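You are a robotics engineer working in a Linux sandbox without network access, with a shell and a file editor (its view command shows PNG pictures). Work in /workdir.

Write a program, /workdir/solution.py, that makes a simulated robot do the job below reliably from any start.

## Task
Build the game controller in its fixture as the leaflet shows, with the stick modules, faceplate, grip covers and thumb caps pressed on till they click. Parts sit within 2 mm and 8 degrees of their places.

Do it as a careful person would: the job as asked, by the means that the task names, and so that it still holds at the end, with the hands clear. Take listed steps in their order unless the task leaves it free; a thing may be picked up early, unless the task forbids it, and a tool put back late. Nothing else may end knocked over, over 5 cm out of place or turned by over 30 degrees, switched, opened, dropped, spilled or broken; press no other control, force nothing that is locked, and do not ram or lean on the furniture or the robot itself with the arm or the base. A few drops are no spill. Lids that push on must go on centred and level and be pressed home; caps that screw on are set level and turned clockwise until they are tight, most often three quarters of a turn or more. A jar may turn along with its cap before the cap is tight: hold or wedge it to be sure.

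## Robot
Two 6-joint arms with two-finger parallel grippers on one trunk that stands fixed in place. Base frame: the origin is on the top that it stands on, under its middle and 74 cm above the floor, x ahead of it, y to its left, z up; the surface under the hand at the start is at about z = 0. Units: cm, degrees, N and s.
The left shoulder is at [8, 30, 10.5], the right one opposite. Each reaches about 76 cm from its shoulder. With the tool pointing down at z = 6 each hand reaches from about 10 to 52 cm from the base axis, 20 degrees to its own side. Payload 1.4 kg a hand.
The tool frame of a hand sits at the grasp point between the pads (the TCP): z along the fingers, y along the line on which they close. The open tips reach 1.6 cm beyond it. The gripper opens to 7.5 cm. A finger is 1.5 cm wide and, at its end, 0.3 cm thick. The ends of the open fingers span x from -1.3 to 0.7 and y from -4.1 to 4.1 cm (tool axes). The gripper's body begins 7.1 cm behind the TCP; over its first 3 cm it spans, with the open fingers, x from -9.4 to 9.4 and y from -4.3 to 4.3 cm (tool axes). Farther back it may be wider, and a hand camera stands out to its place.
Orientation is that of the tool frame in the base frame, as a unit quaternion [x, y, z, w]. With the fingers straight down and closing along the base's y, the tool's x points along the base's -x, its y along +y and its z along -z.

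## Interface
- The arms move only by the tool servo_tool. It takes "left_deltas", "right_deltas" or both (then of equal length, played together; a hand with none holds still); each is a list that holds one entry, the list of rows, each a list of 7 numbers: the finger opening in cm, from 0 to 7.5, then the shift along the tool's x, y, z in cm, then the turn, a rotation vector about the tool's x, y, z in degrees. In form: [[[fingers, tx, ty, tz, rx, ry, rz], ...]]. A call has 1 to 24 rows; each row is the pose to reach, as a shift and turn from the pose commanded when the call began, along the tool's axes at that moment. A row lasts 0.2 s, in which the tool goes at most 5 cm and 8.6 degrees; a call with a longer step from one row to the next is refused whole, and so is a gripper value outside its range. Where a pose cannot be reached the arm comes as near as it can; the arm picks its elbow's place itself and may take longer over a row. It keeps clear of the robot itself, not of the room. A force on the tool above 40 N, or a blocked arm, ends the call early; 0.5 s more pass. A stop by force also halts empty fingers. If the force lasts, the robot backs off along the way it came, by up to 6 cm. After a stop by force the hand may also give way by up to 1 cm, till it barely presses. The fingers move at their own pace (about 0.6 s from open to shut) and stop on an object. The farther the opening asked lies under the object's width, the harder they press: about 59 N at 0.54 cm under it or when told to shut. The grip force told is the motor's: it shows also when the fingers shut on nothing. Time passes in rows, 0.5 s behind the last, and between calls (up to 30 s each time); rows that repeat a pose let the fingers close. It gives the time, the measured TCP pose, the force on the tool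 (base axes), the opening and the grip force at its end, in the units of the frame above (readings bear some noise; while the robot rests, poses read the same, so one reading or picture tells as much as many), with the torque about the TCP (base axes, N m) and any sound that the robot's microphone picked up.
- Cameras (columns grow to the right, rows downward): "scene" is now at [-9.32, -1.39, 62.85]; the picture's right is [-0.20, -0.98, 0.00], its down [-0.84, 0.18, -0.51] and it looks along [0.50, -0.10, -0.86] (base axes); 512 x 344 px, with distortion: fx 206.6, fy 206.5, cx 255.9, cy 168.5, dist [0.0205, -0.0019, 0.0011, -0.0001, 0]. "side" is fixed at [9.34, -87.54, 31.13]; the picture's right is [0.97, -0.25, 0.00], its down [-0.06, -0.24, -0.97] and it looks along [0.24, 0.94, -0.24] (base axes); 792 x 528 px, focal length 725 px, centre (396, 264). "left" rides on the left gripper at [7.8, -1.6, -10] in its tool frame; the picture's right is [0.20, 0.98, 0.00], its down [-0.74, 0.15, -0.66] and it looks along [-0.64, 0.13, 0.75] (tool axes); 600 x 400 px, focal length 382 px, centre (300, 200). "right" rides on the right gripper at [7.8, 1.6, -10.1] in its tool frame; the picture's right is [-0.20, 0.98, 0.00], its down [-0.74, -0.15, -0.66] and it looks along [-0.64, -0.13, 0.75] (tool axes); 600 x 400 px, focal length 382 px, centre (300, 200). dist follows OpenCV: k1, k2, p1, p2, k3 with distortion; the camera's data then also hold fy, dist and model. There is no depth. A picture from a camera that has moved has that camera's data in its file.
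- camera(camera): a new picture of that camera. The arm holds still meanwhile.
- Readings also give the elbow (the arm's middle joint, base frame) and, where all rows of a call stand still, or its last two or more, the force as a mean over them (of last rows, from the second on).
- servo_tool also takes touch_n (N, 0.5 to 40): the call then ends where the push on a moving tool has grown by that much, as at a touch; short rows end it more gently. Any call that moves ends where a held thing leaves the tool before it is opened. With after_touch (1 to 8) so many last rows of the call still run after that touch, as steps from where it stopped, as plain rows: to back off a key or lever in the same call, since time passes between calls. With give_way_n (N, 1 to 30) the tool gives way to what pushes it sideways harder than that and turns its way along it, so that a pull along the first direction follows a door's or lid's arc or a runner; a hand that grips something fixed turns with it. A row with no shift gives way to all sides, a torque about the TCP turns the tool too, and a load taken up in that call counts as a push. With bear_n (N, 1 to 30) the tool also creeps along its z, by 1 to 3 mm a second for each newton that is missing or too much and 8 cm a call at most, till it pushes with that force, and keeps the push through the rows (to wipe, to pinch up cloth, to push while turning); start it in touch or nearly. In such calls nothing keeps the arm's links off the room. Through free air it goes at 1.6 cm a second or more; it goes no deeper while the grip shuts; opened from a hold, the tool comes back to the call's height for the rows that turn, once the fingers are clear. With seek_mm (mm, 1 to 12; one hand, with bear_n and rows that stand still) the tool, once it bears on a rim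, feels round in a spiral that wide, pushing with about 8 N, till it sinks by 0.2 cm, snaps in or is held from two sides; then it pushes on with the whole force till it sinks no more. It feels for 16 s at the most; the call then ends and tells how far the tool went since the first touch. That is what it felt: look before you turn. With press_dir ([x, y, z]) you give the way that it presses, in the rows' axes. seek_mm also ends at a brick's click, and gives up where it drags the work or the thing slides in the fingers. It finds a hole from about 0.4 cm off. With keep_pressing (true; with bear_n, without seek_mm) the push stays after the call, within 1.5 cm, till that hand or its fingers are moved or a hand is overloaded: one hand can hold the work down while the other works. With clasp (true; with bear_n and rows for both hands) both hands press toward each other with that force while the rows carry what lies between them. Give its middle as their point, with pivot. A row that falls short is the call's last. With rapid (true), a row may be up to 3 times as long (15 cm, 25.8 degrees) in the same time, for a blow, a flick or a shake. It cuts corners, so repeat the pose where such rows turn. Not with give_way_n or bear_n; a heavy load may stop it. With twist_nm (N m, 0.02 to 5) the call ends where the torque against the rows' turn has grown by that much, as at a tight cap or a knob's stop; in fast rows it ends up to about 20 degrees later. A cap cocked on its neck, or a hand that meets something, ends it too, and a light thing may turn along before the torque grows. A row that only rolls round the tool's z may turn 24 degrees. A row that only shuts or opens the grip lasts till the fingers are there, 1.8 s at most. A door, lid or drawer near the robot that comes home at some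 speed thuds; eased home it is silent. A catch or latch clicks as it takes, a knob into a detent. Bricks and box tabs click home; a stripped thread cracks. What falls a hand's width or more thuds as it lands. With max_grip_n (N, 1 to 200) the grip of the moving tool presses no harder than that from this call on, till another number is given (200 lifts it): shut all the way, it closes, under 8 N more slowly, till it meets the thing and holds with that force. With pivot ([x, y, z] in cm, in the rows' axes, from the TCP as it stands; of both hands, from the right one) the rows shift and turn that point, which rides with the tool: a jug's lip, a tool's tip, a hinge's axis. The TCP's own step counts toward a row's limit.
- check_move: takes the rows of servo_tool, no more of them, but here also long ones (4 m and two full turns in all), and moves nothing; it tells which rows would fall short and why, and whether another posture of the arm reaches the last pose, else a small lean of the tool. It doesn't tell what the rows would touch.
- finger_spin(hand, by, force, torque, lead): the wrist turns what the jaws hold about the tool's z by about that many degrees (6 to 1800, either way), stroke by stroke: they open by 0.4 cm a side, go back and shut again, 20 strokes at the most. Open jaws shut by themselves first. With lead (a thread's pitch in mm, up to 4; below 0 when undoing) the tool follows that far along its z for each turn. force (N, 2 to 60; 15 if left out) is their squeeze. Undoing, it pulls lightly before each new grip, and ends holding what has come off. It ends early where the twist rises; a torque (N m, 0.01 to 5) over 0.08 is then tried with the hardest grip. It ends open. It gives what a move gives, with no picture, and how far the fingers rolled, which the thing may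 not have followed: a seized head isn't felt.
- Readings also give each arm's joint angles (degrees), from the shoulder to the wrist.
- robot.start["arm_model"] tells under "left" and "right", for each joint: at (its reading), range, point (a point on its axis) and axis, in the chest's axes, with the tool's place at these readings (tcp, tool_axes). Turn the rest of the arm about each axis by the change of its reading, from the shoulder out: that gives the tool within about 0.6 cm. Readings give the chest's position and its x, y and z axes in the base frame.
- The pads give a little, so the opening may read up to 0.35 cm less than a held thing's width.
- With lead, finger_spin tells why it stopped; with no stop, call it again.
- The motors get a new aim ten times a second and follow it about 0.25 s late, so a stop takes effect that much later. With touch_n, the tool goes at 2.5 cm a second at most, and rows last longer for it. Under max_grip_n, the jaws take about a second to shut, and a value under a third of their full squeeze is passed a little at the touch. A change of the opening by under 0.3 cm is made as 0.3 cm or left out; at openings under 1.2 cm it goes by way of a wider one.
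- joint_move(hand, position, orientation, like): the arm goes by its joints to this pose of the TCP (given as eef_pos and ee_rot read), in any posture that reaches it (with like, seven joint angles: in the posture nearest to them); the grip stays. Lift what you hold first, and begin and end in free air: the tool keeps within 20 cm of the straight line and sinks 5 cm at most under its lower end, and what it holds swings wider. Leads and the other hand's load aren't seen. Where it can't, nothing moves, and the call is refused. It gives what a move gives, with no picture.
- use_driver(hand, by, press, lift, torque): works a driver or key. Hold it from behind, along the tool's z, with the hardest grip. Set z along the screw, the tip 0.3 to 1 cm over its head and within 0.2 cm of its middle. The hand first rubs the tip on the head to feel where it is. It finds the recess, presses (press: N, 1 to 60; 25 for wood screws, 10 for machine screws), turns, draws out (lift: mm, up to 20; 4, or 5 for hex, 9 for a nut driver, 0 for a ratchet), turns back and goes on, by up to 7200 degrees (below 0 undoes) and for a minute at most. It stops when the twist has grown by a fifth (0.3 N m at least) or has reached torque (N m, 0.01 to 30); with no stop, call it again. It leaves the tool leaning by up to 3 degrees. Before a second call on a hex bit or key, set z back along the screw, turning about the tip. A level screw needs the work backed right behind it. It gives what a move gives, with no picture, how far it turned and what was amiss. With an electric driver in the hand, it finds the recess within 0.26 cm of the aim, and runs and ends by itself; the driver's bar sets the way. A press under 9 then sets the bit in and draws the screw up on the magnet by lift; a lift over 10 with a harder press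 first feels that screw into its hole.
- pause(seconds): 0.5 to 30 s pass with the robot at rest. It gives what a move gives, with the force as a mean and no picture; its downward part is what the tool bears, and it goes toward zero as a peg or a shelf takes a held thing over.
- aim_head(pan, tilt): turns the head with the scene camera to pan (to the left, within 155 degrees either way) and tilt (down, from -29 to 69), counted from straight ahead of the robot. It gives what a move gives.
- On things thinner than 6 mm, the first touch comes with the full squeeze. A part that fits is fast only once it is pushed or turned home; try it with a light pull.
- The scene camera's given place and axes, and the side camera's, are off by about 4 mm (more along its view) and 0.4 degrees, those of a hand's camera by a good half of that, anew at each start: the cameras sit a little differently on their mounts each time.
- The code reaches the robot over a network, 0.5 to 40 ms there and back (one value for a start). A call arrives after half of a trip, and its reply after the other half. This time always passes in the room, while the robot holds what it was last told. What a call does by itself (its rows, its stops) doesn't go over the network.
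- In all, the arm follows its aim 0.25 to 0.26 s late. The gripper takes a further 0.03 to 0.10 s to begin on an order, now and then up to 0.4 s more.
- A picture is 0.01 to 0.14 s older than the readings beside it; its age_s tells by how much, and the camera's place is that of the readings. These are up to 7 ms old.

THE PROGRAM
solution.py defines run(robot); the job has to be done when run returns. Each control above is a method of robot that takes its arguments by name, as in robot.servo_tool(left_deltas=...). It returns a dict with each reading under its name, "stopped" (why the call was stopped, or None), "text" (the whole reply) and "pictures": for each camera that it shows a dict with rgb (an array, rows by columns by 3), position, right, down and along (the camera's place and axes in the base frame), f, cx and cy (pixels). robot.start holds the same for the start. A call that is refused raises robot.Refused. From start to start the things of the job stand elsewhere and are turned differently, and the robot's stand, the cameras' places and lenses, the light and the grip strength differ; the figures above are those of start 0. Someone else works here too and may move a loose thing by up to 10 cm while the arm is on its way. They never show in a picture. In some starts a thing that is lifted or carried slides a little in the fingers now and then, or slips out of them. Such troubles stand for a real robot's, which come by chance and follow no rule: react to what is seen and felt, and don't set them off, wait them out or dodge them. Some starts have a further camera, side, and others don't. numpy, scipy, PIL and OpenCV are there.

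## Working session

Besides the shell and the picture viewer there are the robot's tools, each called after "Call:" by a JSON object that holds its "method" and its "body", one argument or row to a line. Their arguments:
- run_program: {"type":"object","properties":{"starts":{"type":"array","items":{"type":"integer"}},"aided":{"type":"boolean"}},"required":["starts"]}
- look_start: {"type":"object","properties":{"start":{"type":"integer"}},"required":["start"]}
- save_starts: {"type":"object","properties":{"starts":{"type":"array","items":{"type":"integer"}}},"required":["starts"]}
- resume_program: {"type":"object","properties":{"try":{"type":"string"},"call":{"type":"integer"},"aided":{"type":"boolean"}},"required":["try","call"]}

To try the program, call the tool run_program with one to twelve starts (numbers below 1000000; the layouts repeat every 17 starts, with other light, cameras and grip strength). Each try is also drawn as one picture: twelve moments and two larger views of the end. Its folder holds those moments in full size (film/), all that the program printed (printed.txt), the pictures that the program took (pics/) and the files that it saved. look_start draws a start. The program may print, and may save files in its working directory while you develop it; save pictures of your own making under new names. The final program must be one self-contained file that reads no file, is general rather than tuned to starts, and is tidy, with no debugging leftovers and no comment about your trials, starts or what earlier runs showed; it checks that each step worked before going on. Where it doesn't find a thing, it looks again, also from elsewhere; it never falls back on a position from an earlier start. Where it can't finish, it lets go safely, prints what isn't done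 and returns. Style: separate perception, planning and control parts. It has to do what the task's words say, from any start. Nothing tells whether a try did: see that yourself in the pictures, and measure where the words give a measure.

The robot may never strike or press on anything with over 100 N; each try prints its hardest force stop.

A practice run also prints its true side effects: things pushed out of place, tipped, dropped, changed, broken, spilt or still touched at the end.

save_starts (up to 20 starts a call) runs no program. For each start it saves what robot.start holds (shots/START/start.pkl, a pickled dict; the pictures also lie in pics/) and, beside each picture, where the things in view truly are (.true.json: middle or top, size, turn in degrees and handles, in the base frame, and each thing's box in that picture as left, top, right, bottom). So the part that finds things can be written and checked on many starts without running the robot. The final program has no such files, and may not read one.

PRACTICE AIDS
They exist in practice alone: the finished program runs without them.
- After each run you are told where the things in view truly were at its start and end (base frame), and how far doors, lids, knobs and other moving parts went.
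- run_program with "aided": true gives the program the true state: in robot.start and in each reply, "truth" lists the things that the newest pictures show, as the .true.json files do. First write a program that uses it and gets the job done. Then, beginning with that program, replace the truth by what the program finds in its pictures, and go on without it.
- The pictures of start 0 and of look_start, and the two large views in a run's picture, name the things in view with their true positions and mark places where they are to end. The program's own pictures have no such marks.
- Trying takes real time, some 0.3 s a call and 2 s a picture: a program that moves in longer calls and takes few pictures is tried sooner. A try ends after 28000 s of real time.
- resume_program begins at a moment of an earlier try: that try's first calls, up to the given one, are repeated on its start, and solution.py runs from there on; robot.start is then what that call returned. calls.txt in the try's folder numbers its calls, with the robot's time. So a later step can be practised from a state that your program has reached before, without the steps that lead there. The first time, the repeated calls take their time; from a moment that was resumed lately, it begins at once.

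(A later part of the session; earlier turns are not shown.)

```bash
cd /workdir; cat src/10_geometry.py src/20_models.py src/25_parts.py
```

```text
from contextlib import suppress
from functools import cached_property, lru_cache
from itertools import product

import cv2
import numpy as np
from scipy.optimize import least_squares
from scipy.spatial import ConvexHull, Delaunay
from scipy.spatial.transform import Rotation

# =====================================================================================
# Geometry: rigid transforms and meshes (cm; degrees unless a name says otherwise)
# =====================================================================================

DEG = np.pi / 180


def rot(vector):
    """Rotation matrix of a rotation vector in degrees."""
    return cv2.Rodrigues(np.asarray(vector, float) * DEG)[0]


def rotvec(matrix):
    return Rotation.from_matrix(matrix).as_rotvec() / DEG


def pose(position=(0, 0, 0), rotation=None):
    result = np.eye(4)
    result[:3, 3] = position
    if rotation is not None:
        result[:3, :3] = rotation
    return result


def flat(x=0.0, y=0.0, z=0.0, yaw=0.0):
    return pose((x, y, z), rot((0, 0, yaw)))


def inv(transform):
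    back = transform[:3, :3].T
    return pose(-back @ transform[:3, 3], back)


def apply(transform, points):
    return np.asarray(points) @ transform[:3, :3].T + transform[:3, 3]


def carried(transforms, points):
    """Points placed by each of a stack of transforms."""
    return points @ np.swapaxes(transforms[..., :3, :3], -1, -2) + transforms[..., None, :3, 3]


def lowest(transforms, points):
    return carried(transforms, points)[..., 2].min(-1)


def step_of(twist):
    """Transform of a shift and a rotation vector."""
    return pose(twist[:3], rot(twist[3:]))


def twist_of(transform):
    return np.r_[transform[:3, 3], rotvec(transform[:3, :3])]


def skew(v):
    return np.array([[0, -v[2], v[1]], [v[2], 0, -v[0]], [-v[1], v[0], 0]])


def adjoint(transform):
    """Carries a small twist from a transform's inner frame to its outer frame."""
    turn = transform[:3, :3]
    result = np.zeros((6, 6))
    result[:3, :3] = result[3:, 3:] = turn
    result[:3, 3:] = skew(transform[:3, 3]) @ turn * DEG
    return result


def carried_doubt(transform, covariance):
    """Carries a pose's covariance from a transform's inner frame to its outer frame."""
    return adjoint(transform) @ covariance @ adjoint(transform).T


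def yaw_of(transform):
    m = transform
    return np.arctan2(m[1, 0] - m[0, 1], m[0, 0] + m[1, 1]) / DEG


def tilt_of(transform):
    return np.arccos(np.clip(transform[2, 2], -1, 1)) / DEG


def wrap(angle, period=360.0):
    return (angle + period / 2) % period - period / 2


def unit(v):
    return v / np.maximum(np.linalg.norm(v, axis=-1, keepdims=True), 1e-12)


def spread(*sigmas):
    """Covariance with these standard deviations."""
    return np.diag(np.square(np.array(sigmas, float)))


def rect(x0, x1, y0, y1):
    return np.array([(x0, y0), (x1, y0), (x1, y1), (x0, y1)], float)


def arc(x, y, radius, first, last, count):
    angle = np.linspace(first, last, count) * DEG
    return np.c_[x + radius * np.cos(angle), y + radius * np.sin(angle)]


def circle(x, y, radius, count=20):
    return arc(x, y, radius, 0, 360, count + 1)[:-1]


def counterclockwise(outline):
    outline = np.asarray(outline, float)
    x, y = outline[:, 0], outline[:, 1]
    return outline if x @ np.roll(y, -1) > y @ np.roll(x, -1) else outline[::-1]


def inset(outline, distance):
    """Outline with each side moved inward."""
    outline = counterclockwise(outline)
    side = unit(np.roll(outline, -1, 0) - outline)
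    after = np.c_[-side[:, 1], side[:, 0]]
    before = np.roll(after, 1, 0)
    return outline + distance * (before + after) / (1 + (before * after).sum(1))[:, None]


def inside(outline, points):
    a, b = outline[None], np.roll(outline, -1, 0)[None]
    x, y = points[:, :1], points[:, 1:2]
    straddles = (a[..., 1] > y) != (b[..., 1] > y)
    along = (y - a[..., 1]) / np.where(straddles, b[..., 1] - a[..., 1], 1)
    return (straddles & (x < a[..., 0] + along * (b[..., 0] - a[..., 0]))).sum(1) % 2 == 1


def triangles_of(loops):
    """Counterclockwise triangles (n, 3, 2) that fill the first loop without the others."""
    if len(loops) == 1 and cv2.isContourConvex(loops[0].astype(np.float32)):
        loop = loops[0]
        return np.array([loop[[0, k, k + 1]] for k in range(1, len(loop) - 1)])
    loops = list(loops)
    for _ in range(8):
        points = np.vstack(loops)
        corners = Delaunay(points).simplices
        have = {frozenset(pair) for t in corners for pair in (t[:2], t[1:], t[::2])}
        first, complete = 0, True
        for k, loop in enumerate(loops):
            n = len(loop)
            missing = [i for i in range(n) if {first + i, first + (i + 1) % n} not in have]
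            middles = (loop + np.roll(loop, -1, 0))[missing] / 2
            loops[k] = np.insert(loop, np.array(missing, int) + 1, middles, 0)
            first, complete = first + n, complete and not missing
        if complete:
            break
    triangles = points[corners]
    within = sum(inside(loop, triangles.mean(1)) for loop in loops) % 2 == 1
    return np.array([counterclockwise(t) for t in triangles[within]])


class Mesh:
    """Coloured triangles, and the edges between faces with the normals on both sides."""

    def __init__(self, triangles, colours, edges, edge_normals):
        self.triangles, self.colours = triangles, colours
        self.edges, self.edge_normals = edges, edge_normals
        self.normals = unit(np.cross(triangles[:, 1] - triangles[:, 0], triangles[:, 2] - triangles[:, 0]))
        self.points = triangles.reshape(-1, 3)
        self.size = np.ptp(self.points, axis=0).max()

    def moved(self, transform):
        turn = transform[:3, :3]
        order = slice(None, None, 1 if np.linalg.det(turn) > 0 else -1)
        return Mesh(apply(transform, self.triangles[:, order]), self.colours,
                    apply(transform, self.edges), self.edge_normals @ turn.T)

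    def mirrored(self):
        return self.moved(np.diag([1.0, -1.0, 1.0, 1.0]))


def join(*meshes):
    return Mesh(*(np.concatenate([getattr(m, name) for m in meshes])
                  for name in ("triangles", "colours", "edges", "edge_normals")))


def both_sides(mesh):
    return join(mesh, mesh.mirrored())


def loft(levels, colour, holes=(), top_colour=None):
    """Solid through the outlines [(outline, z), ...] from below, with holes right through."""
    low, high = levels[0][1], levels[-1][1]
    outer = [(counterclockwise(outline), z) for outline, z in levels]
    holes = [counterclockwise(hole)[::-1] for hole in holes]
    triangles, edges, normals = [], [], []
    for wall in [outer] + [[(hole, low), (hole, high)] for hole in holes]:
        rings = np.array([np.c_[outline, np.full(len(outline), z)] for outline, z in wall])
        ahead = np.roll(rings, -1, 1)
        a, b, c, d = rings[:-1], ahead[:-1], ahead[1:], rings[1:]
        facing = unit(np.cross(c - a, d - b))
        up = np.broadcast_to([0.0, 0.0, 1.0], rings[:1].shape)
        stack = np.concatenate([-up, facing, up])
        triangles += [np.stack([a, b, c], 2), np.stack([a, c, d], 2)]
        edges += [np.stack([rings, ahead], 2), np.stack([a, d], 2)]
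        normals += [np.stack([stack[:-1], stack[1:]], 2), np.stack([np.roll(facing, 1, 1), facing], 2)]
    for (outline, z), order in ((outer[0], -1), (outer[-1], 1)):
        cap = triangles_of([outline] + holes)[:, ::order]
        triangles.append(np.concatenate([cap, np.full(cap.shape[:2] + (1,), z)], 2))
    triangles = np.concatenate([t.reshape(-1, 3, 3) for t in triangles])
    colours = np.tile(np.array(colour, float), (len(triangles), 1))
    if top_colour is not None:
        colours[-len(cap):] = top_colour
    return Mesh(triangles, colours, np.concatenate([e.reshape(-1, 2, 3) for e in edges]),
                np.concatenate([n.reshape(-1, 2, 3) for n in normals]))


def prism(outline, low, high, colour, holes=(), top_colour=None):
    return loft([(outline, low), (outline, high)], colour, holes, top_colour)


def frame(outline, width, low, high, colour):
    return prism(outline, low, high, colour, [inset(outline, width)])


def lathe(profile, colour, x=0.0, y=0.0, count=20):
    """Round solid with the profile [(radius, z), ...]."""
    return loft([(circle(x, y, radius, count), z) for radius, z in profile], colour)


def post(radius, low, high, colour, x=0.0, y=0.0):
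    return lathe([(radius, low), (radius, high)], colour, x, y, 12 if radius < 0.45 else 24)


def pebble(x0, x1, y0, y1, low, high, radius, colour):
    """Box with rounded edges."""
    def outline(r):
        corners = rect(x1 - radius, x0 + radius, y1 - radius, y0 + radius)
        return np.vstack([arc(*corner, r, 90 * k, 90 * k + 90, 4) for k, corner in enumerate(corners)])

    rise = [(outline(r), radius - h) for h, r in arc(0, 0, radius, 2, 90, 4)]
    return loft([(o, low + h) for o, h in rise] + [(o, high - h) for o, h in rise[::-1]], colour)


def both(half):
    return -half, half
# =====================================================================================
# The things: shapes of the fingers, the fixture and the parts
# The fixture's frame lies on the table, x toward the shoulder buttons and y to the left.
# =====================================================================================

TABLE = np.array([95.0, 125.0, 125.0])
STEEL, BLOCK, SHELL, FINGER = (138, 142, 135), (55, 90, 125), (56, 59, 58), (45, 45, 45)
ORANGE, PURPLE, POLISHED, MIRRORED_TABLE = (160, 85, 32), (88, 55, 100), (140, 142, 128), (95, 115, 110)
TIP, TRAY_FLOOR = 1.56, 0.41

# The shut finger on the tool's +y side, in sections: z, then from x to x and from y to y.
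FINGER_SECTIONS = np.array([
    (-7.6, -9.3, 0.61, 0.45, 2.55), (-5.2, -7.64, 0.61, 0.33, 2.43), (-3.3, -4.88, 0.6, 0.215, 1.64),
    (-1.19, -3.0, 0.594, 0.085, 0.758), (0.86, -1.15, 0.565, -0.01, 0.41), (TIP, -0.51, 0.55, 0.01, 0.28)])
FINGERTIPS = np.c_[rect(-0.51, 0.55, -0.28, 0.28), np.full(4, TIP + 0.15)]
ONE_FINGER = loft([(rect(*sides), z) for z, *sides in FINGER_SECTIONS], FINGER)


def fingers(opening):
    return both_sides(ONE_FINGER.moved(flat(y=opening / 2)))


def body_outline(front, back, half_width, radius, flare):
    corner = arc(back - radius, half_width - radius, radius, 0, 88, 7)
    return np.vstack([corner, [(front, half_width + flare), (front, -half_width - flare)], corner[::-1] * (1, -1)])


def grip_outline():
    root = -1.073
    return np.array([(root, 7.882), (root, 4.403), (-3.922, 5.286), (-4.541, 5.738), (-4.829, 6.454),
                     (-4.693, 7.202), (-4.183, 7.770), (-3.444, 7.986)])


def fixture_mesh():
    deck, floor, rim, blocks = 1.207, 1.547, 2.731, 2.106
    front, back, half, radius, wall = -0.945, 4.747, 7.776, 2.400, 0.244
    notch_in, notch_out, pin_x, pin_y, seat, grip_floor, lip = 3.153, 4.838, 3.146, 3.195, 2.451, 2.257, 0.254
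    plate = prism(rect(-6.088, 6.763, *both(9.921)), 0, deck, TABLE, top_colour=STEEL)
    upper = plate.edges[:, :, 2].min(1) > 0.5
    plate.edges, plate.edge_normals = plate.edges[upper], plate.edge_normals[upper]
    outer, inner = (body_outline(front + d, back - d, half - d, radius - d, 0.098) for d in (0, wall))
    walls = np.vstack([[(back, notch_out)], outer, [(back, -notch_out), (back - wall, -notch_out)],
                       inner[::-1], [(back - wall, notch_out)]])
    grip, hollow = grip_outline(), lip + 0.177
    side = join(prism(rect(-0.727, 1.222, 7.958, 8.964), deck, blocks, BLOCK),
                prism(rect(4.100, back, 2.999, 4.993), floor, 2.019, SHELL),
                post(0.381, floor, seat, SHELL, pin_x, pin_y), post(0.171, seat, 3.585, SHELL, pin_x, pin_y),
                prism(rect(-0.349, 0.040, 5.101, 6.089), floor, 2.538, SHELL),
                loft([(inset(grip, 0.351), deck), (grip, 1.653), (grip, rim)], SHELL, [inset(grip, hollow)]),
                frame(inset(grip, lip), hollow - lip, rim, 3.031, SHELL),
                prism(inset(grip, lip + 0.1), deck, grip_floor, (48, 50, 50)),
                frame(rect(-3.160, -1.441, 5.528, 7.455), 0.131, grip_floor, 2.691, SHELL),
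                prism(rect(-1.12, -0.89, 4.55, 7.77), deck, rim, SHELL))
    return join(plate, both_sides(side), prism(walls, floor, rim, SHELL),
                prism(rect(-2.030, -1.022, *both(2.968)), deck, blocks, BLOCK),
                prism(rect(4.815, 5.813, *both(2.171)), deck, blocks, BLOCK),
                prism(rect(back - wall, back, *both(notch_in)), floor, rim, SHELL),
                loft([(inner, deck), (outer, floor)], SHELL, top_colour=(48, 50, 50)),
                frame(rect(-0.349, 3.031, *both(2.487)), 0.143, floor, 2.029, SHELL))


FIXTURE = fixture_mesh()


def battery_mesh():
    return pebble(*both(1.498), *both(2.299), 0, 0.950, 0.150, (60, 100, 171))


def motor_mesh():
    def axle(radius, first, last, height, colour):
        return lathe([(radius, first), (radius, last)], colour, count=16).moved(pose((0, 0, height), rot((0, -90, 0))))

    end, top = 0.667, 1.404
    return join(pebble(*both(end), *both(0.8), 0, top, 0.275, POLISHED),
                prism(rect(end - 0.05, 0.748, *both(0.714)), 0.105, 1.316, (167, 65, 60)),
                axle(0.07, end, 1.0, 1.044, STEEL), axle(0.426, 0.924, 1.340, 0.975, (150, 120, 35)))


def shoulder_mesh():
    grey, neck, top = (115, 124, 121), 0.138, 1.577
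    return join(pebble(neck, 0.885, *both(1.211), 0, 1.580, 0.216, grey),
                prism(rect(*both(neck), *both(0.809)), 0, top, grey),
                prism(rect(-0.441, -neck, *both(0.988)), 0, top, grey))


def board_mesh():
    top, pad, back, half = 0.161, (140, 145, 133), 2.166, 7.182
    side = np.array([(-back, half), (1.354, half), (back, 6.379)])
    holes = [circle(1.570, sign * 3.189, 0.206, 12) for sign in (1, -1)]
    deep, left, right = 1.216, 1.263, 1.473
    socket = np.array([(-deep, left), (-deep, -right), (0.524, -right), (deep, -0.773), (deep, left)])
    sockets = [frame(socket, 0.148, top, 0.439, colour).moved(flat(-0.819, sign * 2.099))
               for sign, colour in ((1, ORANGE), (-1, PURPLE))]
    return join(prism(np.vstack([side, side[::-1] * (1, -1)]), 0, top, (50, 100, 60), holes), *sockets,
                post(1.102, top, 0.939, pad, 0.482, 5.291), post(1.576, top, 0.944, pad, 0.488, -5.305),
                pebble(1.280, 2.077, *both(0.800), top, 0.987, 0.1, pad),
                prism(rect(-1.605, -0.620, *both(0.487)), top, 0.261, (40, 40, 38)),
                prism(rect(0.076, 0.488, *both(0.308)), top, 0.235, STEEL))


def module_mesh(colour):
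    deep, left, right, base, cube, top = 1.049, 1.099, 1.302, 0.276, 0.659, 1.376
    plate = np.array([(-deep, left), (-deep, -right), (0.449, -right), (deep, -0.707), (deep, left)])
    half = 0.467
    arch = np.vstack([arc(0.912, 0, half, -90, 90, 7), [(base, half), (base, -half)]])
    pot = prism(arch, cube, 0.919, colour).moved(pose(rotation=np.array([[0, 0, 1], [0, -1, 0], [1, 0, 0]])))
    mirroring = 0.55 * np.array(STEEL) + 0.3 * np.array(colour)
    return join(prism(plate, 0, base, colour), prism(rect(*both(cube), *both(cube)), base, top, mirroring, [circle(0, 0, 0.467)], STEEL),
                post(0.5, base, top - 0.03, (95, 90, 80)), post(0.197, top - 0.03, 2.103, STEEL), pot, pot.moved(flat(yaw=90)),
                prism(rect(*both(0.352), -1.143, -cube), base, 0.782, (125, 120, 112)))


def cover_mesh():
    outline = grip_outline() - (-2.9, 6.3)
    edge = [(0, 0), (0, 1.3), (0.07, 1.58), (0.22, 1.77), (0.5, 1.88)]
    return loft([(inset(outline, by), z) for by, z in edge], (46, 48, 46))


def faceplate_mesh():
    white, top, under = (185, 190, 175), 2.068, 1.671
    outline = body_outline(*both(2.834), 7.773, 2.371, 0.110)
    row, cluster, step = 0.149, 5.308, 1.203
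    holes = [rect(*both(0.499), *both(0.500)) + (row, cluster), rect(*both(0.496), *both(0.947)) + (1.352, 0)]
    holes += [circle(-1.153, sign * 2.103, 1.050, 24) for sign in (1, -1)]
    holes += [circle(x, y, 0.598) for x, y in circle(row, -cluster, step, 4)]
    return join(prism(outline, under, top, white, holes), frame(outline, 0.24, 0, under, white))


def button_mesh(colour):
    radius = 0.535
    return lathe([(radius, 0), (radius, 1.493), (0.490, 1.653)], colour, count=24)


def pad_mesh():
    black, arm, stem, under = (28, 29, 27), rect(*both(1.268), *both(0.425)), 0.433, 1.479
    cross = np.vstack([apply(flat(yaw=yaw), np.c_[[arm[1], arm[2], arm[2, [1, 1]]], np.zeros(3)])[:, :2] for yaw in range(0, 360, 90)])
    return join(prism(rect(*both(stem), *both(stem)), 0, under, black), prism(cross, under, 1.930, black))


def centre_mesh():
    return prism(rect(*both(0.421), *both(0.868)), 0, 1.560, (70, 80, 80))


def cap_mesh(colour):
    stem, under = 0.445, 1.099
    head = [(0.671, under), (0.840, 1.283), (0.855, 1.326), (0.885, 1.692)]
    return join(lathe([(stem, 0), (stem, under)], colour), lathe(head, colour, count=24))


def tray_meshes():
    corners = rect(*both(10.526), *both(9.293))[[2, 3, 0, 1]]
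    outline = np.vstack([arc(*corner, 0.635, 90 * k, 90 * k + 90, 4) for k, corner in enumerate(corners)])
    rim = frame(outline, 0.249, 0, 0.695, (100, 114, 116))
    return join(prism(inset(outline, 0.25), 0, TRAY_FLOOR, (114, 130, 132)), rim), rim


TRAY, TRAY_RIM = tray_meshes()


class Shape:
    """A kind of part. Its frame lies under it, with the fixture's axes once the part is seated.

    It looks the same after each of its turns. A pinch is (x, y, direction, width, heights, handicap):
    where the fingers may close across it. A soft part is squeezed to a share of its width.
    """

    def __init__(self, name, mesh, symmetry, pinches, stand=0.0, squeeze=1.0):
        self.name, self.mesh, self.pinches, self.stand, self.squeeze = name, mesh, pinches, stand, squeeze
        self.turns = np.array([flat(yaw=yaw) for yaw in range(0, 360, 360 // symmetry)])
        self.round = symmetry > 4
        volumes = np.linalg.det(mesh.triangles)
        self.middle = volumes @ mesh.triangles.sum(1) / 4 / volumes.sum()
        self.extent = np.ptp(mesh.points, axis=0)
        self.size = self.extent.max()
        hull = ConvexHull(mesh.points)
        self.hull = mesh.points[hull.vertices]
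        self.rests = [flat(*-self.middle[:2])] + self.other_rests(hull.equations)
        areas = np.linalg.norm(np.cross(*np.moveaxis(mesh.triangles[:, 1:] - mesh.triangles[:, :1], 1, 0)), axis=1)
        paints, which = np.unique(mesh.colours, axis=0, return_inverse=True)
        self.paints = paints[np.bincount(which.ravel(), areas) > 0.01 * areas.sum()]

    def other_rests(self, planes):
        """Poses, with the middle over the origin, in which the part lies firmly on a table but not upright."""
        depths = -(planes[:, :3] @ self.middle + planes[:, 3])
        ups, rests = [np.array([0.0, 0.0, 1.0])], []
        for depth, up in zip(np.sort(depths), -planes[np.argsort(depths), :3]):
            firm = (planes[:, :3] @ (self.middle - depth * up) + planes[:, 3] < 1e-4).all()
            if firm and (self.turns[:, :3, :3] @ up @ np.transpose(ups)).max() < 0.9 and depth < depths.min() + 1.2:
                turn = Rotation.align_vectors([(0, 0, 1)], [up])[0].as_matrix()
                rests.append(pose((0, 0, depth) - turn @ self.middle, turn))
                ups.append(up)
        return rests


def face_button(name, colour):
    return Shape(name + " face button", button_mesh(colour), 24, [(0, 0, 0, 1.07, (0.6, 0.9, 1.2, 1.35), 0)])


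def stick_module(name, colour):
    return Shape(name + " stick module", module_mesh(colour), 1,
                 [(0.13, 0, 0, 1.58, (0.8, 0.95, 1.1), 0), (0, 0.13, 90, 1.58, (1.1, 1.2), 0.5)])


def thumb_cap(name, colour):
    return Shape(name + " thumb cap", cap_mesh(colour), 24, [(0, 0, 0, 1.77, (1.3, 1.45), 0)], squeeze=0.89)


def grip_cover(name, side):
    mesh = cover_mesh() if side > 0 else cover_mesh().mirrored()
    return Shape(name + " grip cover", mesh, 1, [(-0.05, 0.15 * side, 0, 3.75, (0.7, 0.9, 1.1), 0),
                                                 (0.2, 0.1 * side, 90 - 7 * side, 3.2, (0.7, 0.9, 1.1), 3)])


MOTOR = Shape("rumble motor", motor_mesh(), 1, [(0, 0, 90, 1.6, (0.7, 0.9, 1.0, 1.1), 0), (-0.3, 0, 0, 2.09, (0.9, 1.0, 1.1), 3)])
BATTERY = Shape("battery pack", battery_mesh(), 2, [(0, 0, 90, 4.6, (0.45, 0.55, 0.65), 0), (0, 0, 0, 3.0, (0.45, 0.55, 0.65), 0)])
SHOULDER = Shape("shoulder button", shoulder_mesh(), 1,
                 [(0.22, 0, 0, 1.33, (0.7, 0.9, 1.0, 1.1, 1.25), 0), (0.45, 0, 90, 2.42, (0.7, 0.9, 1.0, 1.1, 1.25), 3)])
BOARD = Shape("circuit board", board_mesh(), 1, [(0, 0, 0, 4.33, (0.02, 0.1), 0), (1.68, 0, 0, 0.8, (0.6, 0.7), 3)], stand=0.9)
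FACEPLATE = Shape("faceplate", faceplate_mesh(), 1, [(0, y, 0, 5.67, (0.9, 1.2, 1.5), abs(y) / 2) for y in (0, -2.5, 2.5)])
PAD = Shape("direction pad", pad_mesh(), 4, [(0, 0, 0, 2.54, (1.6, 1.7), 0), (0, 0, 0, 0.87, (0.5, 0.8), 3)])
CENTRE = Shape("centre button", centre_mesh(), 2,
               [(0, 0, 0, 0.84, (0.6, 0.9, 1.1, 1.25), 0), (0, 0, 90, 1.74, (0.6, 0.9, 1.1, 1.25), 0.5)])


class Step:
    """One part's way into its seat, which is given in the fixture's frame.

    From the entry height over the seat on, the part is guided. It may be let go from the release height.
    A part that clicks has points on which to push it home.
    """

    def __init__(self, shape, seat, entry, release=0.0, pushes=()):
        self.shape, self.seat, self.entry, self.release, self.pushes = shape, seat, entry, release, pushes


def leaflet():
    """The steps in the leaflet's order."""
    board, plate = flat(1.56, 0, 2.56), flat(1.90, 0, 2.76)
    sides = (("orange", ORANGE, 1), ("purple", PURPLE, -1))
    sticks = {side: board @ flat(-0.819, 2.099 * side, 0.161) for side in (1, -1)}
    buttons = (("yellow", (180, 155, 34)), ("green", (40, 119, 58)), ("blue", (46, 93, 164)), ("red", (155, 50, 45)))
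    sunk = 0.78
    return [
        *(Step(MOTOR, flat(-2.32, 6.49 * side, 2.257), 0.43, 0.15) for side in (1, -1)),
        Step(BATTERY, flat(1.341, 0, 1.547), 0.48, 0.25),
        *(Step(SHOULDER, flat(4.625, 3.996 * side, 2.019), 0.71, 0.2) for side in (1, -1)),
        Step(BOARD, board, 1.03, 0.45),
        *(Step(stick_module(name, colour), sticks[side], 0.3, pushes=[(0, 0, 2.1)]) for name, colour, side in sides),
        *(Step(grip_cover(name, side), flat(-2.9, 6.3 * side, 2.75), 0.45, pushes=[(0, 0, 1.88)])
          for name, side in (("left", 1), ("right", -1))),
        Step(FACEPLATE, plate, 0.45, pushes=[(0, y, 2.07) for y in (0, 3.5, -3.2)]),
        *(Step(face_button(*button), plate @ flat(x, y, sunk), 1.29, 0.7) for button, (x, y) in zip(buttons, circle(0.149, -5.308, 1.203, 4))),
        Step(CENTRE, plate @ flat(1.352, 0, sunk + 0.04), 1.25, 0.5),
        Step(PAD, plate @ flat(0.149, 5.308, sunk), 1.29, 0.3),
        *(Step(thumb_cap(name, colour), sticks[side] @ flat(z=1.5), 0.7, pushes=[(0, 0, 1.7)]) for name, colour, side in sides)]


STEPS = leaflet()
```

```bash
cd /workdir; cat src/30_fitting.py src/49_holding.py src/47_world.py
```

```text
# =====================================================================================
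# Perception, part 1: drawing meshes into a camera and fitting their edges to a picture
# =====================================================================================


class View:
    """A picture with its lens. Poses given to its methods lead from a mesh to the camera."""

    def __init__(self, picture):
        self.rgb = np.ascontiguousarray(picture["rgb"], np.uint8)
        self.f = float(picture["f"])
        self.centre = np.array([picture["cx"], picture["cy"]], float) - 0.5
        self.height, self.width = self.rgb.shape[:2]
        self.smooth = cv2.GaussianBlur(self.rgb.astype(np.float32), (0, 0), 0.6)
        self.hidden = None

    def project(self, points):
        return points[..., :2] / np.maximum(points[..., 2:], 0.1) * self.f + self.centre

    def rays(self, pixels):
        xy = (np.asarray(pixels, float) - self.centre) / self.f
        return np.concatenate([xy, np.ones_like(xy[..., :1])], -1)

    def window(self, points, margin):
        pixels = self.project(points)
        low = np.clip(np.floor(pixels.min(0)) - margin, 0, (self.width, self.height))
        high = np.clip(np.ceil(pixels.max(0)) + margin + 1, 0, (self.width, self.height))
        return (*low.astype(int), *high.astype(int))


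def expand(first, counts):
    """For runs of consecutive integers: which run each member is of, and its value."""
    run = np.repeat(np.arange(len(counts)), counts)
    return run, np.arange(len(run)) + (first - np.cumsum(counts) + counts)[run]


class Drawing:
    """Z-buffer of the items [(mesh, pose), ...] within a window of a view."""

    def __init__(self, view, items, window, up):
        self.x0, self.y0, x1, y1 = window
        width, height = max(x1 - self.x0, 1), max(y1 - self.y0, 1)
        corners = np.concatenate([apply(at, mesh.triangles) for mesh, at in items])
        normals = np.concatenate([mesh.normals @ at[:3, :3].T for mesh, at in items])
        owners = np.concatenate([np.full(len(mesh.normals), k) for k, (mesh, _) in enumerate(items)])
        colours = np.concatenate([mesh.colours for mesh, _ in items])
        offset = (normals * corners[:, 0]).sum(1)
        pixels = view.project(corners) - (self.x0, self.y0)
        low, high = pixels.min(1), pixels.max(1)
        keep = ((offset < -1e-4) & (corners[..., 2].min(1) > 0.5) & (high >= 0).all(1)
                & (low <= (width - 1, height - 1)).all(1))
        pixels, normals, offset = pixels[keep], normals[keep], offset[keep]
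        slope = normals[:, :2] / (view.f * offset[:, None])
        planes = np.c_[slope, normals[:, 2] / offset + slope @ ((self.x0, self.y0) - view.centre)]
        top = np.maximum(np.ceil(low[keep, 1]), 0).astype(int)
        bottom = np.minimum(np.floor(high[keep, 1]), height - 1).astype(int)
        of_row, y = expand(top, np.maximum(bottom - top + 1, 0))
        a, b = pixels[of_row], np.roll(pixels, -1, 1)[of_row]
        share = (y[:, None] - a[..., 1]) / (b[..., 1] - a[..., 1] + 1e-12)
        x = a[..., 0] + share * (b[..., 0] - a[..., 0])
        crosses = (share >= 0) & (share <= 1)
        left = np.clip(np.ceil(np.where(crosses, x, 1e6).min(1)), 0, width).astype(int)
        right = np.clip(np.floor(np.where(crosses, x, -1e6).max(1)), -1, width - 1).astype(int)
        span, x = expand(left, np.maximum(right - left + 1, 0))
        nearness = (planes[of_row, 1] * y + planes[of_row, 2])[span] + planes[of_row, 0][span] * x
        buffer = np.zeros(width * height, np.int64)
        np.maximum.at(buffer, (y * width)[span] + x, ((nearness * 1e8).astype(np.int64) << 16) + of_row[span] + 1)
        self.face = (buffer & 0xFFFF).reshape(height, width)
        self.planes = np.vstack([np.zeros(3), planes])
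        self.owners = np.r_[-1, owners[keep]]
        self.normals = np.vstack([up, normals])
        self.paints = np.vstack([np.zeros(3), colours[keep]])
        self.mirrors = (self.paints == POLISHED).all(1) & (self.normals @ up < 0.5)
        self.paints[self.mirrors] = MIRRORED_TABLE
        self.shades = 0.7 + 0.3 * np.maximum(self.normals @ up, -0.5)

    def faces_at(self, pixels):
        height, width = self.face.shape
        x = np.clip(np.rint(pixels[..., 0]).astype(int) - self.x0, 0, width - 1)
        y = np.clip(np.rint(pixels[..., 1]).astype(int) - self.y0, 0, height - 1)
        return self.face[y, x]

    def depth(self, faces, pixels):
        plane = self.planes[faces]
        nearness = (plane[..., :2] * (pixels - (self.x0, self.y0))).sum(-1) + plane[..., 2]
        return 1 / np.maximum(nearness, 1e-4)


class Edges:
    """Points on a mesh's visible edges, with the places where the picture has such an edge."""

    def __init__(self, view, mesh, at, others, up, ground, spacing=3.0, drawing=None):
        self.view = view
        eye = inv(at)[:3, 3]
        facing = (mesh.edge_normals * (eye - mesh.edges[:, :1])).sum(2) > 0
        sharp = (mesh.edge_normals[:, 0] * mesh.edge_normals[:, 1]).sum(1) < 0.8
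        ends = apply(at, mesh.edges)
        which = np.flatnonzero(((facing[:, 0] != facing[:, 1]) | facing[:, 0] & sharp) & (ends[..., 2].min(1) > 1))
        ends = view.project(ends[which])
        along = ends[:, 1] - ends[:, 0]
        length = np.linalg.norm(along, axis=1)
        counts = np.where(length > 1, np.maximum(np.rint(length / spacing), 1), 0).astype(int)
        run, k = expand(np.zeros(len(counts), int), counts)
        self.edge, self.share = which[run], ((k + 0.5) / counts[run])[:, None]
        self.weight = np.minimum(length[run] / counts[run] / spacing, 1)
        self.points = mesh.edges[self.edge, 0] * (1 - self.share) + mesh.edges[self.edge, 1] * self.share
        self.normal = (unit(along) @ np.array([[0.0, 1.0], [-1.0, 0.0]]))[run]
        self.pixels = view.project(apply(at, self.points))
        self._keep(((self.pixels > 2) & (self.pixels < (view.width - 3, view.height - 3))).all(1))
        if view.hidden is not None:
            self._keep(~view.hidden[self.pixels[:, 1].astype(int), self.pixels[:, 0].astype(int)])
        self.contrast = np.zeros((len(self.edge), 3))
        self.outline = np.zeros(len(self.edge), bool)
        if not len(self.edge):
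            return
        placed = apply(at, self.points)
        drawing = drawing or Drawing(view, [(mesh, at)] + list(others), view.window(placed, 5), up)
        offsets = np.array([-2.4, -1.0, 0.0, 1.0, 2.4])
        faces = drawing.faces_at(self.pixels[:, None] + offsets[:, None] * self.normal[:, None])
        gap = drawing.depth(faces, self.pixels[:, None]) - placed[:, 2:]
        owners = drawing.owners[faces]
        paints = np.where(owners[..., None] < 0, ground, drawing.paints[faces])
        colours = paints * drawing.shades[faces][..., None]
        self.contrast = colours[:, 3] - colours[:, 1]
        self.outline = (owners[:, 1] == 0) != (owners[:, 3] == 0)
        strength = np.abs(self.contrast).max(1)
        crowding = np.maximum(np.abs(colours[:, 0] - colours[:, 1]), np.abs(colours[:, 4] - colours[:, 3])).max(1)
        self.weight *= np.where(crowding > 0.5 * strength, 0.3, 1.0)
        rounded = ~sharp[self.edge] & (gap[:, 1:4].max(1) > 0.1) & (gap[:, 1:4].min(1) > -0.7)
        covered = (gap[:, 1:4] < -0.04).any(1) & ~rounded | ((gap < -0.3) & (owners > 0)).any(1)
        self._keep(~covered & ((strength > 2) | self.outline))

    def _keep(self, chosen):
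        for name in ("edge", "share", "weight", "points", "normal", "pixels", "contrast", "outline"):
            if hasattr(self, name):
                setattr(self, name, getattr(self, name)[chosen])

    def responses(self, reach):
        """How much the picture looks like the expected edge, each pixel along the normals."""
        across = np.arange(-reach - 2, reach + 3)[:, None] * self.normal[:, None] + self.pixels[:, None]
        along = self.normal[:, None, ::-1] * (1.2, -1.2)
        profile = sum(cv2.remap(self.view.smooth, (across + k * along).astype(np.float32), None,
                                cv2.INTER_LINEAR, borderMode=cv2.BORDER_REPLICATE) for k in (-1, 0, 1)) / 3
        change = profile[:, 2:] - profile[:, :-2]
        light = change.mean(2)
        level = profile[:, 1:-1] + 4
        tint = change - level * (light / level.mean(2))[..., None]
        wanted_light = self.contrast.mean(1)
        wanted_tint = self.contrast - wanted_light[:, None]
        coloured = np.linalg.norm(wanted_tint, axis=1) > 12
        certain = np.where(coloured, np.abs(wanted_light) > 45, np.abs(wanted_light) > 4)
        light = light * np.where(wanted_light < 0, -1, 1)[:, None]
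        light = np.where(light > 0, light, -light * np.where(certain, 0.25, 1.0)[:, None])
        agreeing = ((change - change.mean(2, keepdims=True)) * unit(wanted_tint)[:, None]).sum(2)
        hue = np.linalg.norm(tint, axis=2)
        response = np.where(coloured[:, None], np.hypot(np.maximum(agreeing, 0), 0.6 * light), light)
        response *= np.where(coloured[:, None] & (agreeing < 0) & (hue > 4), 0.3, 1.0)
        if self.view.hidden is not None:
            x = np.clip(across[:, 1:-1, 0], 0, self.view.width - 1).astype(int)
            y = np.clip(across[:, 1:-1, 1], 0, self.view.height - 1).astype(int)
            response[self.view.hidden[y, x]] = 0
        return response

    def search(self, reach):
        """Keeps the three best edge places within reach of each point."""
        response = self.responses(reach)
        before, middle, after = response[:, :-2], response[:, 1:-1], response[:, 2:]
        peak = np.where((middle >= before) & (middle > after), middle, 0)
        best = np.argsort(-peak, 1)[:, :3]
        fine = 0.5 * (after - before) / np.maximum(2 * middle - before - after, 1e-6)
        self.found = best - reach + np.clip(np.take_along_axis(fine, best, 1), -0.5, 0.5)
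        strength = np.take_along_axis(peak, best, 1)
        self.trust = strength ** 2 / (strength ** 2 + 25) * np.sqrt(strength / np.maximum(strength[:, :1], 1e-6))

    def residuals(self, at, scale):
        """Pixel distances to the likeliest edge places, their weights, and their slopes by position."""
        placed = apply(at, self.points)
        moved = ((self.view.project(placed) - self.pixels) * self.normal).sum(1)
        distance = moved[:, None] - self.found
        belief = self.trust / (1 + (distance / scale) ** 2) ** 2
        rows, best = np.arange(len(moved)), belief.argmax(1)
        depth = np.maximum(placed[:, 2:], 0.1)
        slope = np.c_[self.normal, -(self.normal * placed[:, :2] / depth).sum(1)] * self.view.f / depth
        return distance[rows, best], belief[rows, best] * self.weight, slope @ at[:3, :3]

    def equations(self, at, scale):
        """Normal equations for a twist in the mesh's frame."""
        distance, weight, slope = self.residuals(at, scale)
        jacobian = np.c_[slope, np.cross(self.points, slope) * DEG]
        return (jacobian.T * weight) @ jacobian, (jacobian.T * weight) @ distance

    def support(self, at):
        """Share of the expected edges that the picture shows in place."""
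        return self.residuals(at, 1.5)[1].sum() / max(self.weight.sum(), 1e-6)


def weakened(information, pull, doubt):
    """Normal equations after adding an error of this covariance to what they measure."""
    keep = np.linalg.inv(np.eye(6) + information @ doubt)
    return keep @ information, keep @ pull


class Fit:
    """The pose of a mesh in a camera's frame that best lays its edges on the picture's."""

    FINE = ((6, 3, 2), (3, 1.5, 1))
    ROUGH = ((12, 6, 3), *FINE)
    WIDE = ((20, 10, 5), *ROUGH)
    PIXEL_NOISE, SHAPE_NOISE = 0.8, 0.02

    def __init__(self, view, mesh, expected, covariance, others=(), stages=FINE, at=None):
        """Others, as [(mesh, pose), ...], stand still in the camera's frame."""
        self.at = expected if at is None else at
        prior, self.information, self.support = np.linalg.inv(covariance), np.zeros((6, 6)), 0.0
        spacing = 4.0 if mesh.size > 10 else 2.0
        ray = np.r_[inv(expected)[:3, 3], 0, 0, 0] * self.SHAPE_NOISE / mesh.size
        doubt = np.outer(ray, ray) + spread(0.005, 0.005, 0.005, *[self.SHAPE_NOISE / mesh.size / DEG] * 3)
        for reach, first, last in stages:
            self.edges = Edges(view, mesh, self.at, others, view.up, TABLE, spacing)
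            if len(self.edges.edge) < 8:
                break
            self.edges.search(reach)
            for scale in np.geomspace(first, last, 4):
                terms = (term * spacing / 4 / self.PIXEL_NOISE ** 2 for term in self.edges.equations(self.at, scale))
                self.information, vector = weakened(*terms, doubt)
                away = twist_of(inv(expected) @ self.at)
                self.at = self.at @ step_of(-np.linalg.solve(self.information + prior, vector + prior @ away))
            self.support = self.edges.support(self.at)
        self.covariance = np.linalg.inv(self.information + prior)
        self.pull = (self.information + prior) @ twist_of(inv(expected) @ self.at)
        self.length = self.edges.weight.sum() * spacing


def aimed(view, at, shift):
    """The pose after turning the camera so that the mesh moves by these pixels."""
    old = unit(at[:3, 3])
    new = unit(view.rays(view.project(at[:3, 3]) + shift))
    return pose(rotation=rot(np.cross(old, new) / DEG)) @ at


def peaks(score, count, apart):
    """Columns and rows of the highest separate peaks."""
    score, found = score.copy(), []
    for _ in range(count):
        row, column = np.unravel_index(score.argmax(), score.shape)
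        found.append((column, row))
        score[max(row - apart, 0):row + apart + 1, max(column - apart, 0):column + apart + 1] = -np.inf
    return np.array(found)


def likely_shifts(view, mesh, at, up, reach, count, scale=3):
    """Pixel shifts at which a drawing of the mesh looks most like the picture."""
    drawing = Drawing(view, [(mesh, at)], (0, 0, view.width, view.height), up)
    drawn = drawing.face > 0
    painted = np.where(drawn[..., None], (drawing.paints * drawing.shades[:, None])[drawing.face], TABLE)
    seen = np.ones(drawn.shape) if view.hidden is None else ~view.hidden

    def small(image):
        return cv2.resize(image.astype(np.float32), None, fx=1 / scale, fy=1 / scale, interpolation=cv2.INTER_AREA)

    def features(image, mask):
        light = np.log(image + 10)
        feature = np.dstack([light.mean(2), 1.5 * (light[..., 2] - light[..., 0])])
        weight = mask[..., None]
        local = cv2.GaussianBlur(feature * weight, (0, 0), 8) / (cv2.GaussianBlur(mask, (0, 0), 8)[..., None] + 1e-3)
        return np.clip(feature - local, -0.5, 0.5) * weight

    margin = reach // scale
    picture = cv2.copyMakeBorder(features(small(view.smooth), small(seen)), *[margin] * 4, cv2.BORDER_CONSTANT)
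    pattern = features(small(painted), small(cv2.dilate(drawn.astype(np.uint8), np.ones((15, 15)))))
    return (peaks(cv2.matchTemplate(picture, pattern, cv2.TM_CCORR), count, 3) - margin) * scale
# =====================================================================================
# Perception, part 6: a part in the hand, and its seat
# =====================================================================================


def neighbours(world, place, reach, without=None):
    """Meshes and poses of the known things that come near a place."""
    return [(mesh, at) for mesh, at in world.items(without) + [(TRAY, tray) for tray in world.trays]
            if np.linalg.norm(at[:2, 3] - place[:2]) < 0.7 * mesh.size + reach]


def follow_up(view, world, thing, across):
    """The pose of a thing that may have shifted a little over the table, and its edges' support."""
    others = neighbours(world, thing.middle, thing.shape.size + 2, thing)
    doubt = thing.doubt + level_doubt(thing.at, across, 0.02, 0.1, 10 * across)
    at, _, (fit,) = locate([view], thing.shape.mesh, thing.at, doubt, others, Fit.ROUGH if across > 0.15 else Fit.FINE)
    return view.camera @ fit.at, fit.support


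class Hold:
    """A thing between an arm's fingers, with its pose in the tool frame."""

    def __init__(self, arm, thing, grasp, view, world):
        """The view shows the fingers shut on the thing while that still stands where it stood."""
        self.arm, self.thing, self.shape, self.width = arm, thing, thing.shape, float(grasp.widths)
        self.mesh = self.shape.mesh.moved(np.diag([self.shape.squeeze, 1, 1, 1]))
        turns = inv(view.tool) @ thing.at @ self.shape.turns
        was = turns[np.argmax(np.einsum("kij,ji->k", turns[:, :3, :3], grasp.tools[:3, :3]))]
        pad = pose(PAD_SPOT)
        free = twist_of(inv(pad) @ was @ grasp.tools @ pad) * (1, 0, 1, 0, 1, 0)
        self.pose = pad @ step_of(free) @ inv(pad) @ inv(grasp.tools)
        doubt = level_doubt(view.tool @ self.pose, 0.1, 0.02, 0.1, 0.1) + self.pad_doubt(spread(0, 0, 0, 0.7, 1.5, 1.0))
        fit = self.fit(view, neighbours(world, thing.middle, self.shape.size + 2, thing), doubt, Fit.FINE)
        self.pose, self.support = view.mount @ fit.at, fit.support

    def pad_doubt(self, covariance):
        return carried_doubt(inv(self.pose) @ pose(PAD_SPOT), covariance)

    def fit(self, view, others, doubt, stages):
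        return Fit(view, self.mesh, inv(view.mount) @ self.pose, doubt, in_camera(view, others), stages)

    def track(self, view, others):
        """Looks whether the thing sits in the fingers as it did, and finds its new pose if it has slid."""
        least = spread(0.01, 0.01, 0.01, 0.2, 0.2, 0.2)
        sinking = np.r_[0.4 * view.tool[2, :3] * (1, 0, 1), 0, 0, 0]
        still = self.fit(view, others, self.pad_doubt(least), Fit.FINE[1:])
        slid = self.fit(view, others, self.pad_doubt(least + spread(0.1, 0, 0.1, 0, 6, 0) + np.outer(sinking, sinking)), Fit.WIDE)
        LOG('track', round(still.support, 2), round(slid.support, 2), twist_of(inv(self.pose) @ view.mount @ slid.at))  #D
        if slid.support > still.support + 0.13:
            self.pose = view.mount @ slid.at
            LOG('SLID')  #D

    def points(self):
        """Points of the fingers and the thing, in the tool frame."""
        corners = self.shape.hull[::max(1, len(self.shape.hull) // 24)]
        return np.vstack([hand_points(self.width)[::3], apply(self.pose, np.vstack([corners, corners / 2]))])


def sight_fixture(view, world, others):
    """The fixture's pose by this picture, in the frame in which the arm reckoned its camera."""
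    seen = inv(view.camera) @ world.fixture
    fit = Fit(view, world.assembly(), seen, carried_doubt(inv(seen), 4 * CAMERA_DOUBT), in_camera(view, others), Fit.ROUGH)
    if fit.support < 0.35:
        raise Trouble("the fixture is not seen where it was")
    SHOW(view, fit)  #D
    return view.camera @ fit.at
# =====================================================================================
# Perception, part 4: the map of the table
# =====================================================================================

CELL, CORNER, CELLS = 0.1, np.array([-15.0, -80.0]), (950, 1600)
COARSE = 5 * CELL
GROUND = np.dstack([*(np.mgrid[:CELLS[0] // 5, :CELLS[1] // 5] + 0.5) * COARSE + CORNER[:, None, None], np.zeros((190, 320))])
TALL = 60.0


def cells_of(points, size=CELL):
    index = ((points[..., :2] - CORNER) / size).astype(int)
    return tuple(np.clip(index[..., k], 0, round(CELLS[k] * CELL / size) - 1) for k in (0, 1))


def raise_to(heights, mesh, at):
    """Raises a height map to the top of a mesh."""
    above = 1000.0
    view = View({"rgb": np.zeros((1, 1, 3)), "f": above / CELL, "cx": 0.0, "cy": 0.0})
    rows, columns = cells_of(apply(at, mesh.points))
    x0, x1, y0, y1 = rows.min(), rows.max() + 1, columns.min(), columns.max() + 1
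    camera = pose((*(CORNER + CELL * np.array([x0, y0])), above), np.array([[0, 1, 0], [1, 0, 0], [0, 0, -1]]))
    drawing = Drawing(view, [(mesh, inv(camera) @ at)], (0, 0, y1 - y0, x1 - x0), camera[2, :3])
    top = above - drawing.depth(drawing.face, np.dstack(np.mgrid[:x1 - x0, :y1 - y0][::-1]))
    heights[x0:x1, y0:y1] = np.maximum(heights[x0:x1, y0:y1], top)


def opened(mask, cells):
    return cv2.morphologyEx(mask.astype(np.uint8), cv2.MORPH_OPEN, disc(cells)) > 0


def backdrop_heights(heads, fixture, bases):
    """Coarse heights of whatever is much larger than a part, from where the head can't see the table.

    Such things may rise steeply from their near edge, as the leaflets do, till the table shows behind
    them. Beyond the table's sides and far edge there may be walls.
    """
    bare = [opened(head.surfaces > 0, 1) for head in heads]

    def seen_through(height):
        return np.any([np.logical_and(*head.sample(mask, GROUND + (0, 0, height))) for head, mask in zip(heads, bare)], 0)

    known = seen_through(0)
    _, patches, stats, _ = cv2.connectedComponentsWithStats(opened(known, 3).astype(np.uint8))
    cells = cv2.findNonZero(((stats[patches, cv2.CC_STAT_AREA] > 400) & (patches > 0)).astype(np.uint8))
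    table = cv2.fillConvexPoly(np.zeros(known.shape, np.uint8), cv2.convexHull(np.vstack([cells, cells * np.int32((1, 0))])), 1) > 0
    known |= (np.abs(apply(inv(fixture), GROUND)[..., :2]) < (9, 12)).all(-1) | (GROUND[..., 0] < 2)
    for base in bases:
        known |= np.linalg.norm(GROUND[..., :2] - base[:2], axis=-1) < 17
    large = cv2.morphologyEx((~known).astype(np.uint8), cv2.MORPH_OPEN, np.ones((21, 21)))
    run = np.zeros(large.shape)
    for row in range(1, len(run)):
        run[row] = large[row] * (run[row - 1] + COARSE)
    heights = np.minimum(2.0 * np.maximum(run - 0.5, 0), TALL)
    for height in range(30, 2, -1):
        heights = np.where(seen_through(height), np.minimum(heights, height), heights)
    return np.where(table, heights, TALL).astype(np.float32)


class Thing:
    """A part with its pose, that pose's covariance in the part's own frame, and how well it matched."""

    def __init__(self, shape, at, doubt=None, score=0.0):
        self.shape, self.at, self.doubt, self.score = shape, at, doubt, score

    @property
    def middle(self):
        return apply(self.at, self.shape.middle)


class World:
    """Where the things are, in a frame that is tied to the head's first sight of the fixture."""

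    def __init__(self, fixture, backdrop, bases):
        self.fixture, self.backdrop, self.mounts = fixture, backdrop, np.zeros(CELLS, np.float32)
        raise_to(self.mounts, join(post(4.5, 0, TALL, STEEL), post(6.0, 0, 1.5, STEEL)), flat())
        for base in bases:
            raise_to(self.mounts, prism(rect(*both(3.8), *both(10.3)), 0, 0.6, STEEL), flat(*base[:2]))
        self.trays, self.loose, self.seated, self.hints = [], [], [], []

    def items(self, without=None):
        """Meshes and poses of the fixture and of all parts but one."""
        return [(FIXTURE, self.fixture)] + [(thing.shape.mesh, thing.at) for thing in self.seated + self.loose if thing is not without]

    def assembly(self):
        """The fixture with what is seated in it, as one mesh in its frame."""
        return join(FIXTURE, *(thing.shape.mesh.moved(inv(self.fixture) @ thing.at) for thing in self.seated))

    def floors(self):
        """Height map of what a loose part can lie on."""
        heights = np.zeros(CELLS, np.float32)
        for mesh, at in [(TRAY, tray) for tray in self.trays] + self.items()[:1 + len(self.seated)]:
            raise_to(heights, mesh, at)
        return heights

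    def heights(self, without=None):
        """Height map of everything but one thing. Before any part is found, one may lie anywhere."""
        heights = np.maximum(np.kron(self.backdrop, np.ones((5, 5), np.float32)), self.mounts)
        for mesh, at in [(TRAY, tray) for tray in self.trays] + self.items(without):
            raise_to(heights, mesh, at)
        return heights if self.loose or self.seated else np.maximum(heights, 2.6)

    def search_area(self, arms):
        """Points 2 cm apart on the table around the fixture, within reach of an arm."""
        points = GROUND[::4, ::4][self.backdrop[::4, ::4] == 0]
        reach = np.min([np.linalg.norm(points[:, :2] - arm.chain.points[0, :2], axis=1) for arm in arms], 0)
        return points[(reach > 6) & (reach < 66) & (points[:, 0] > 3) & (np.linalg.norm(points - self.fixture[:3, 3], axis=1) < 48)]
```

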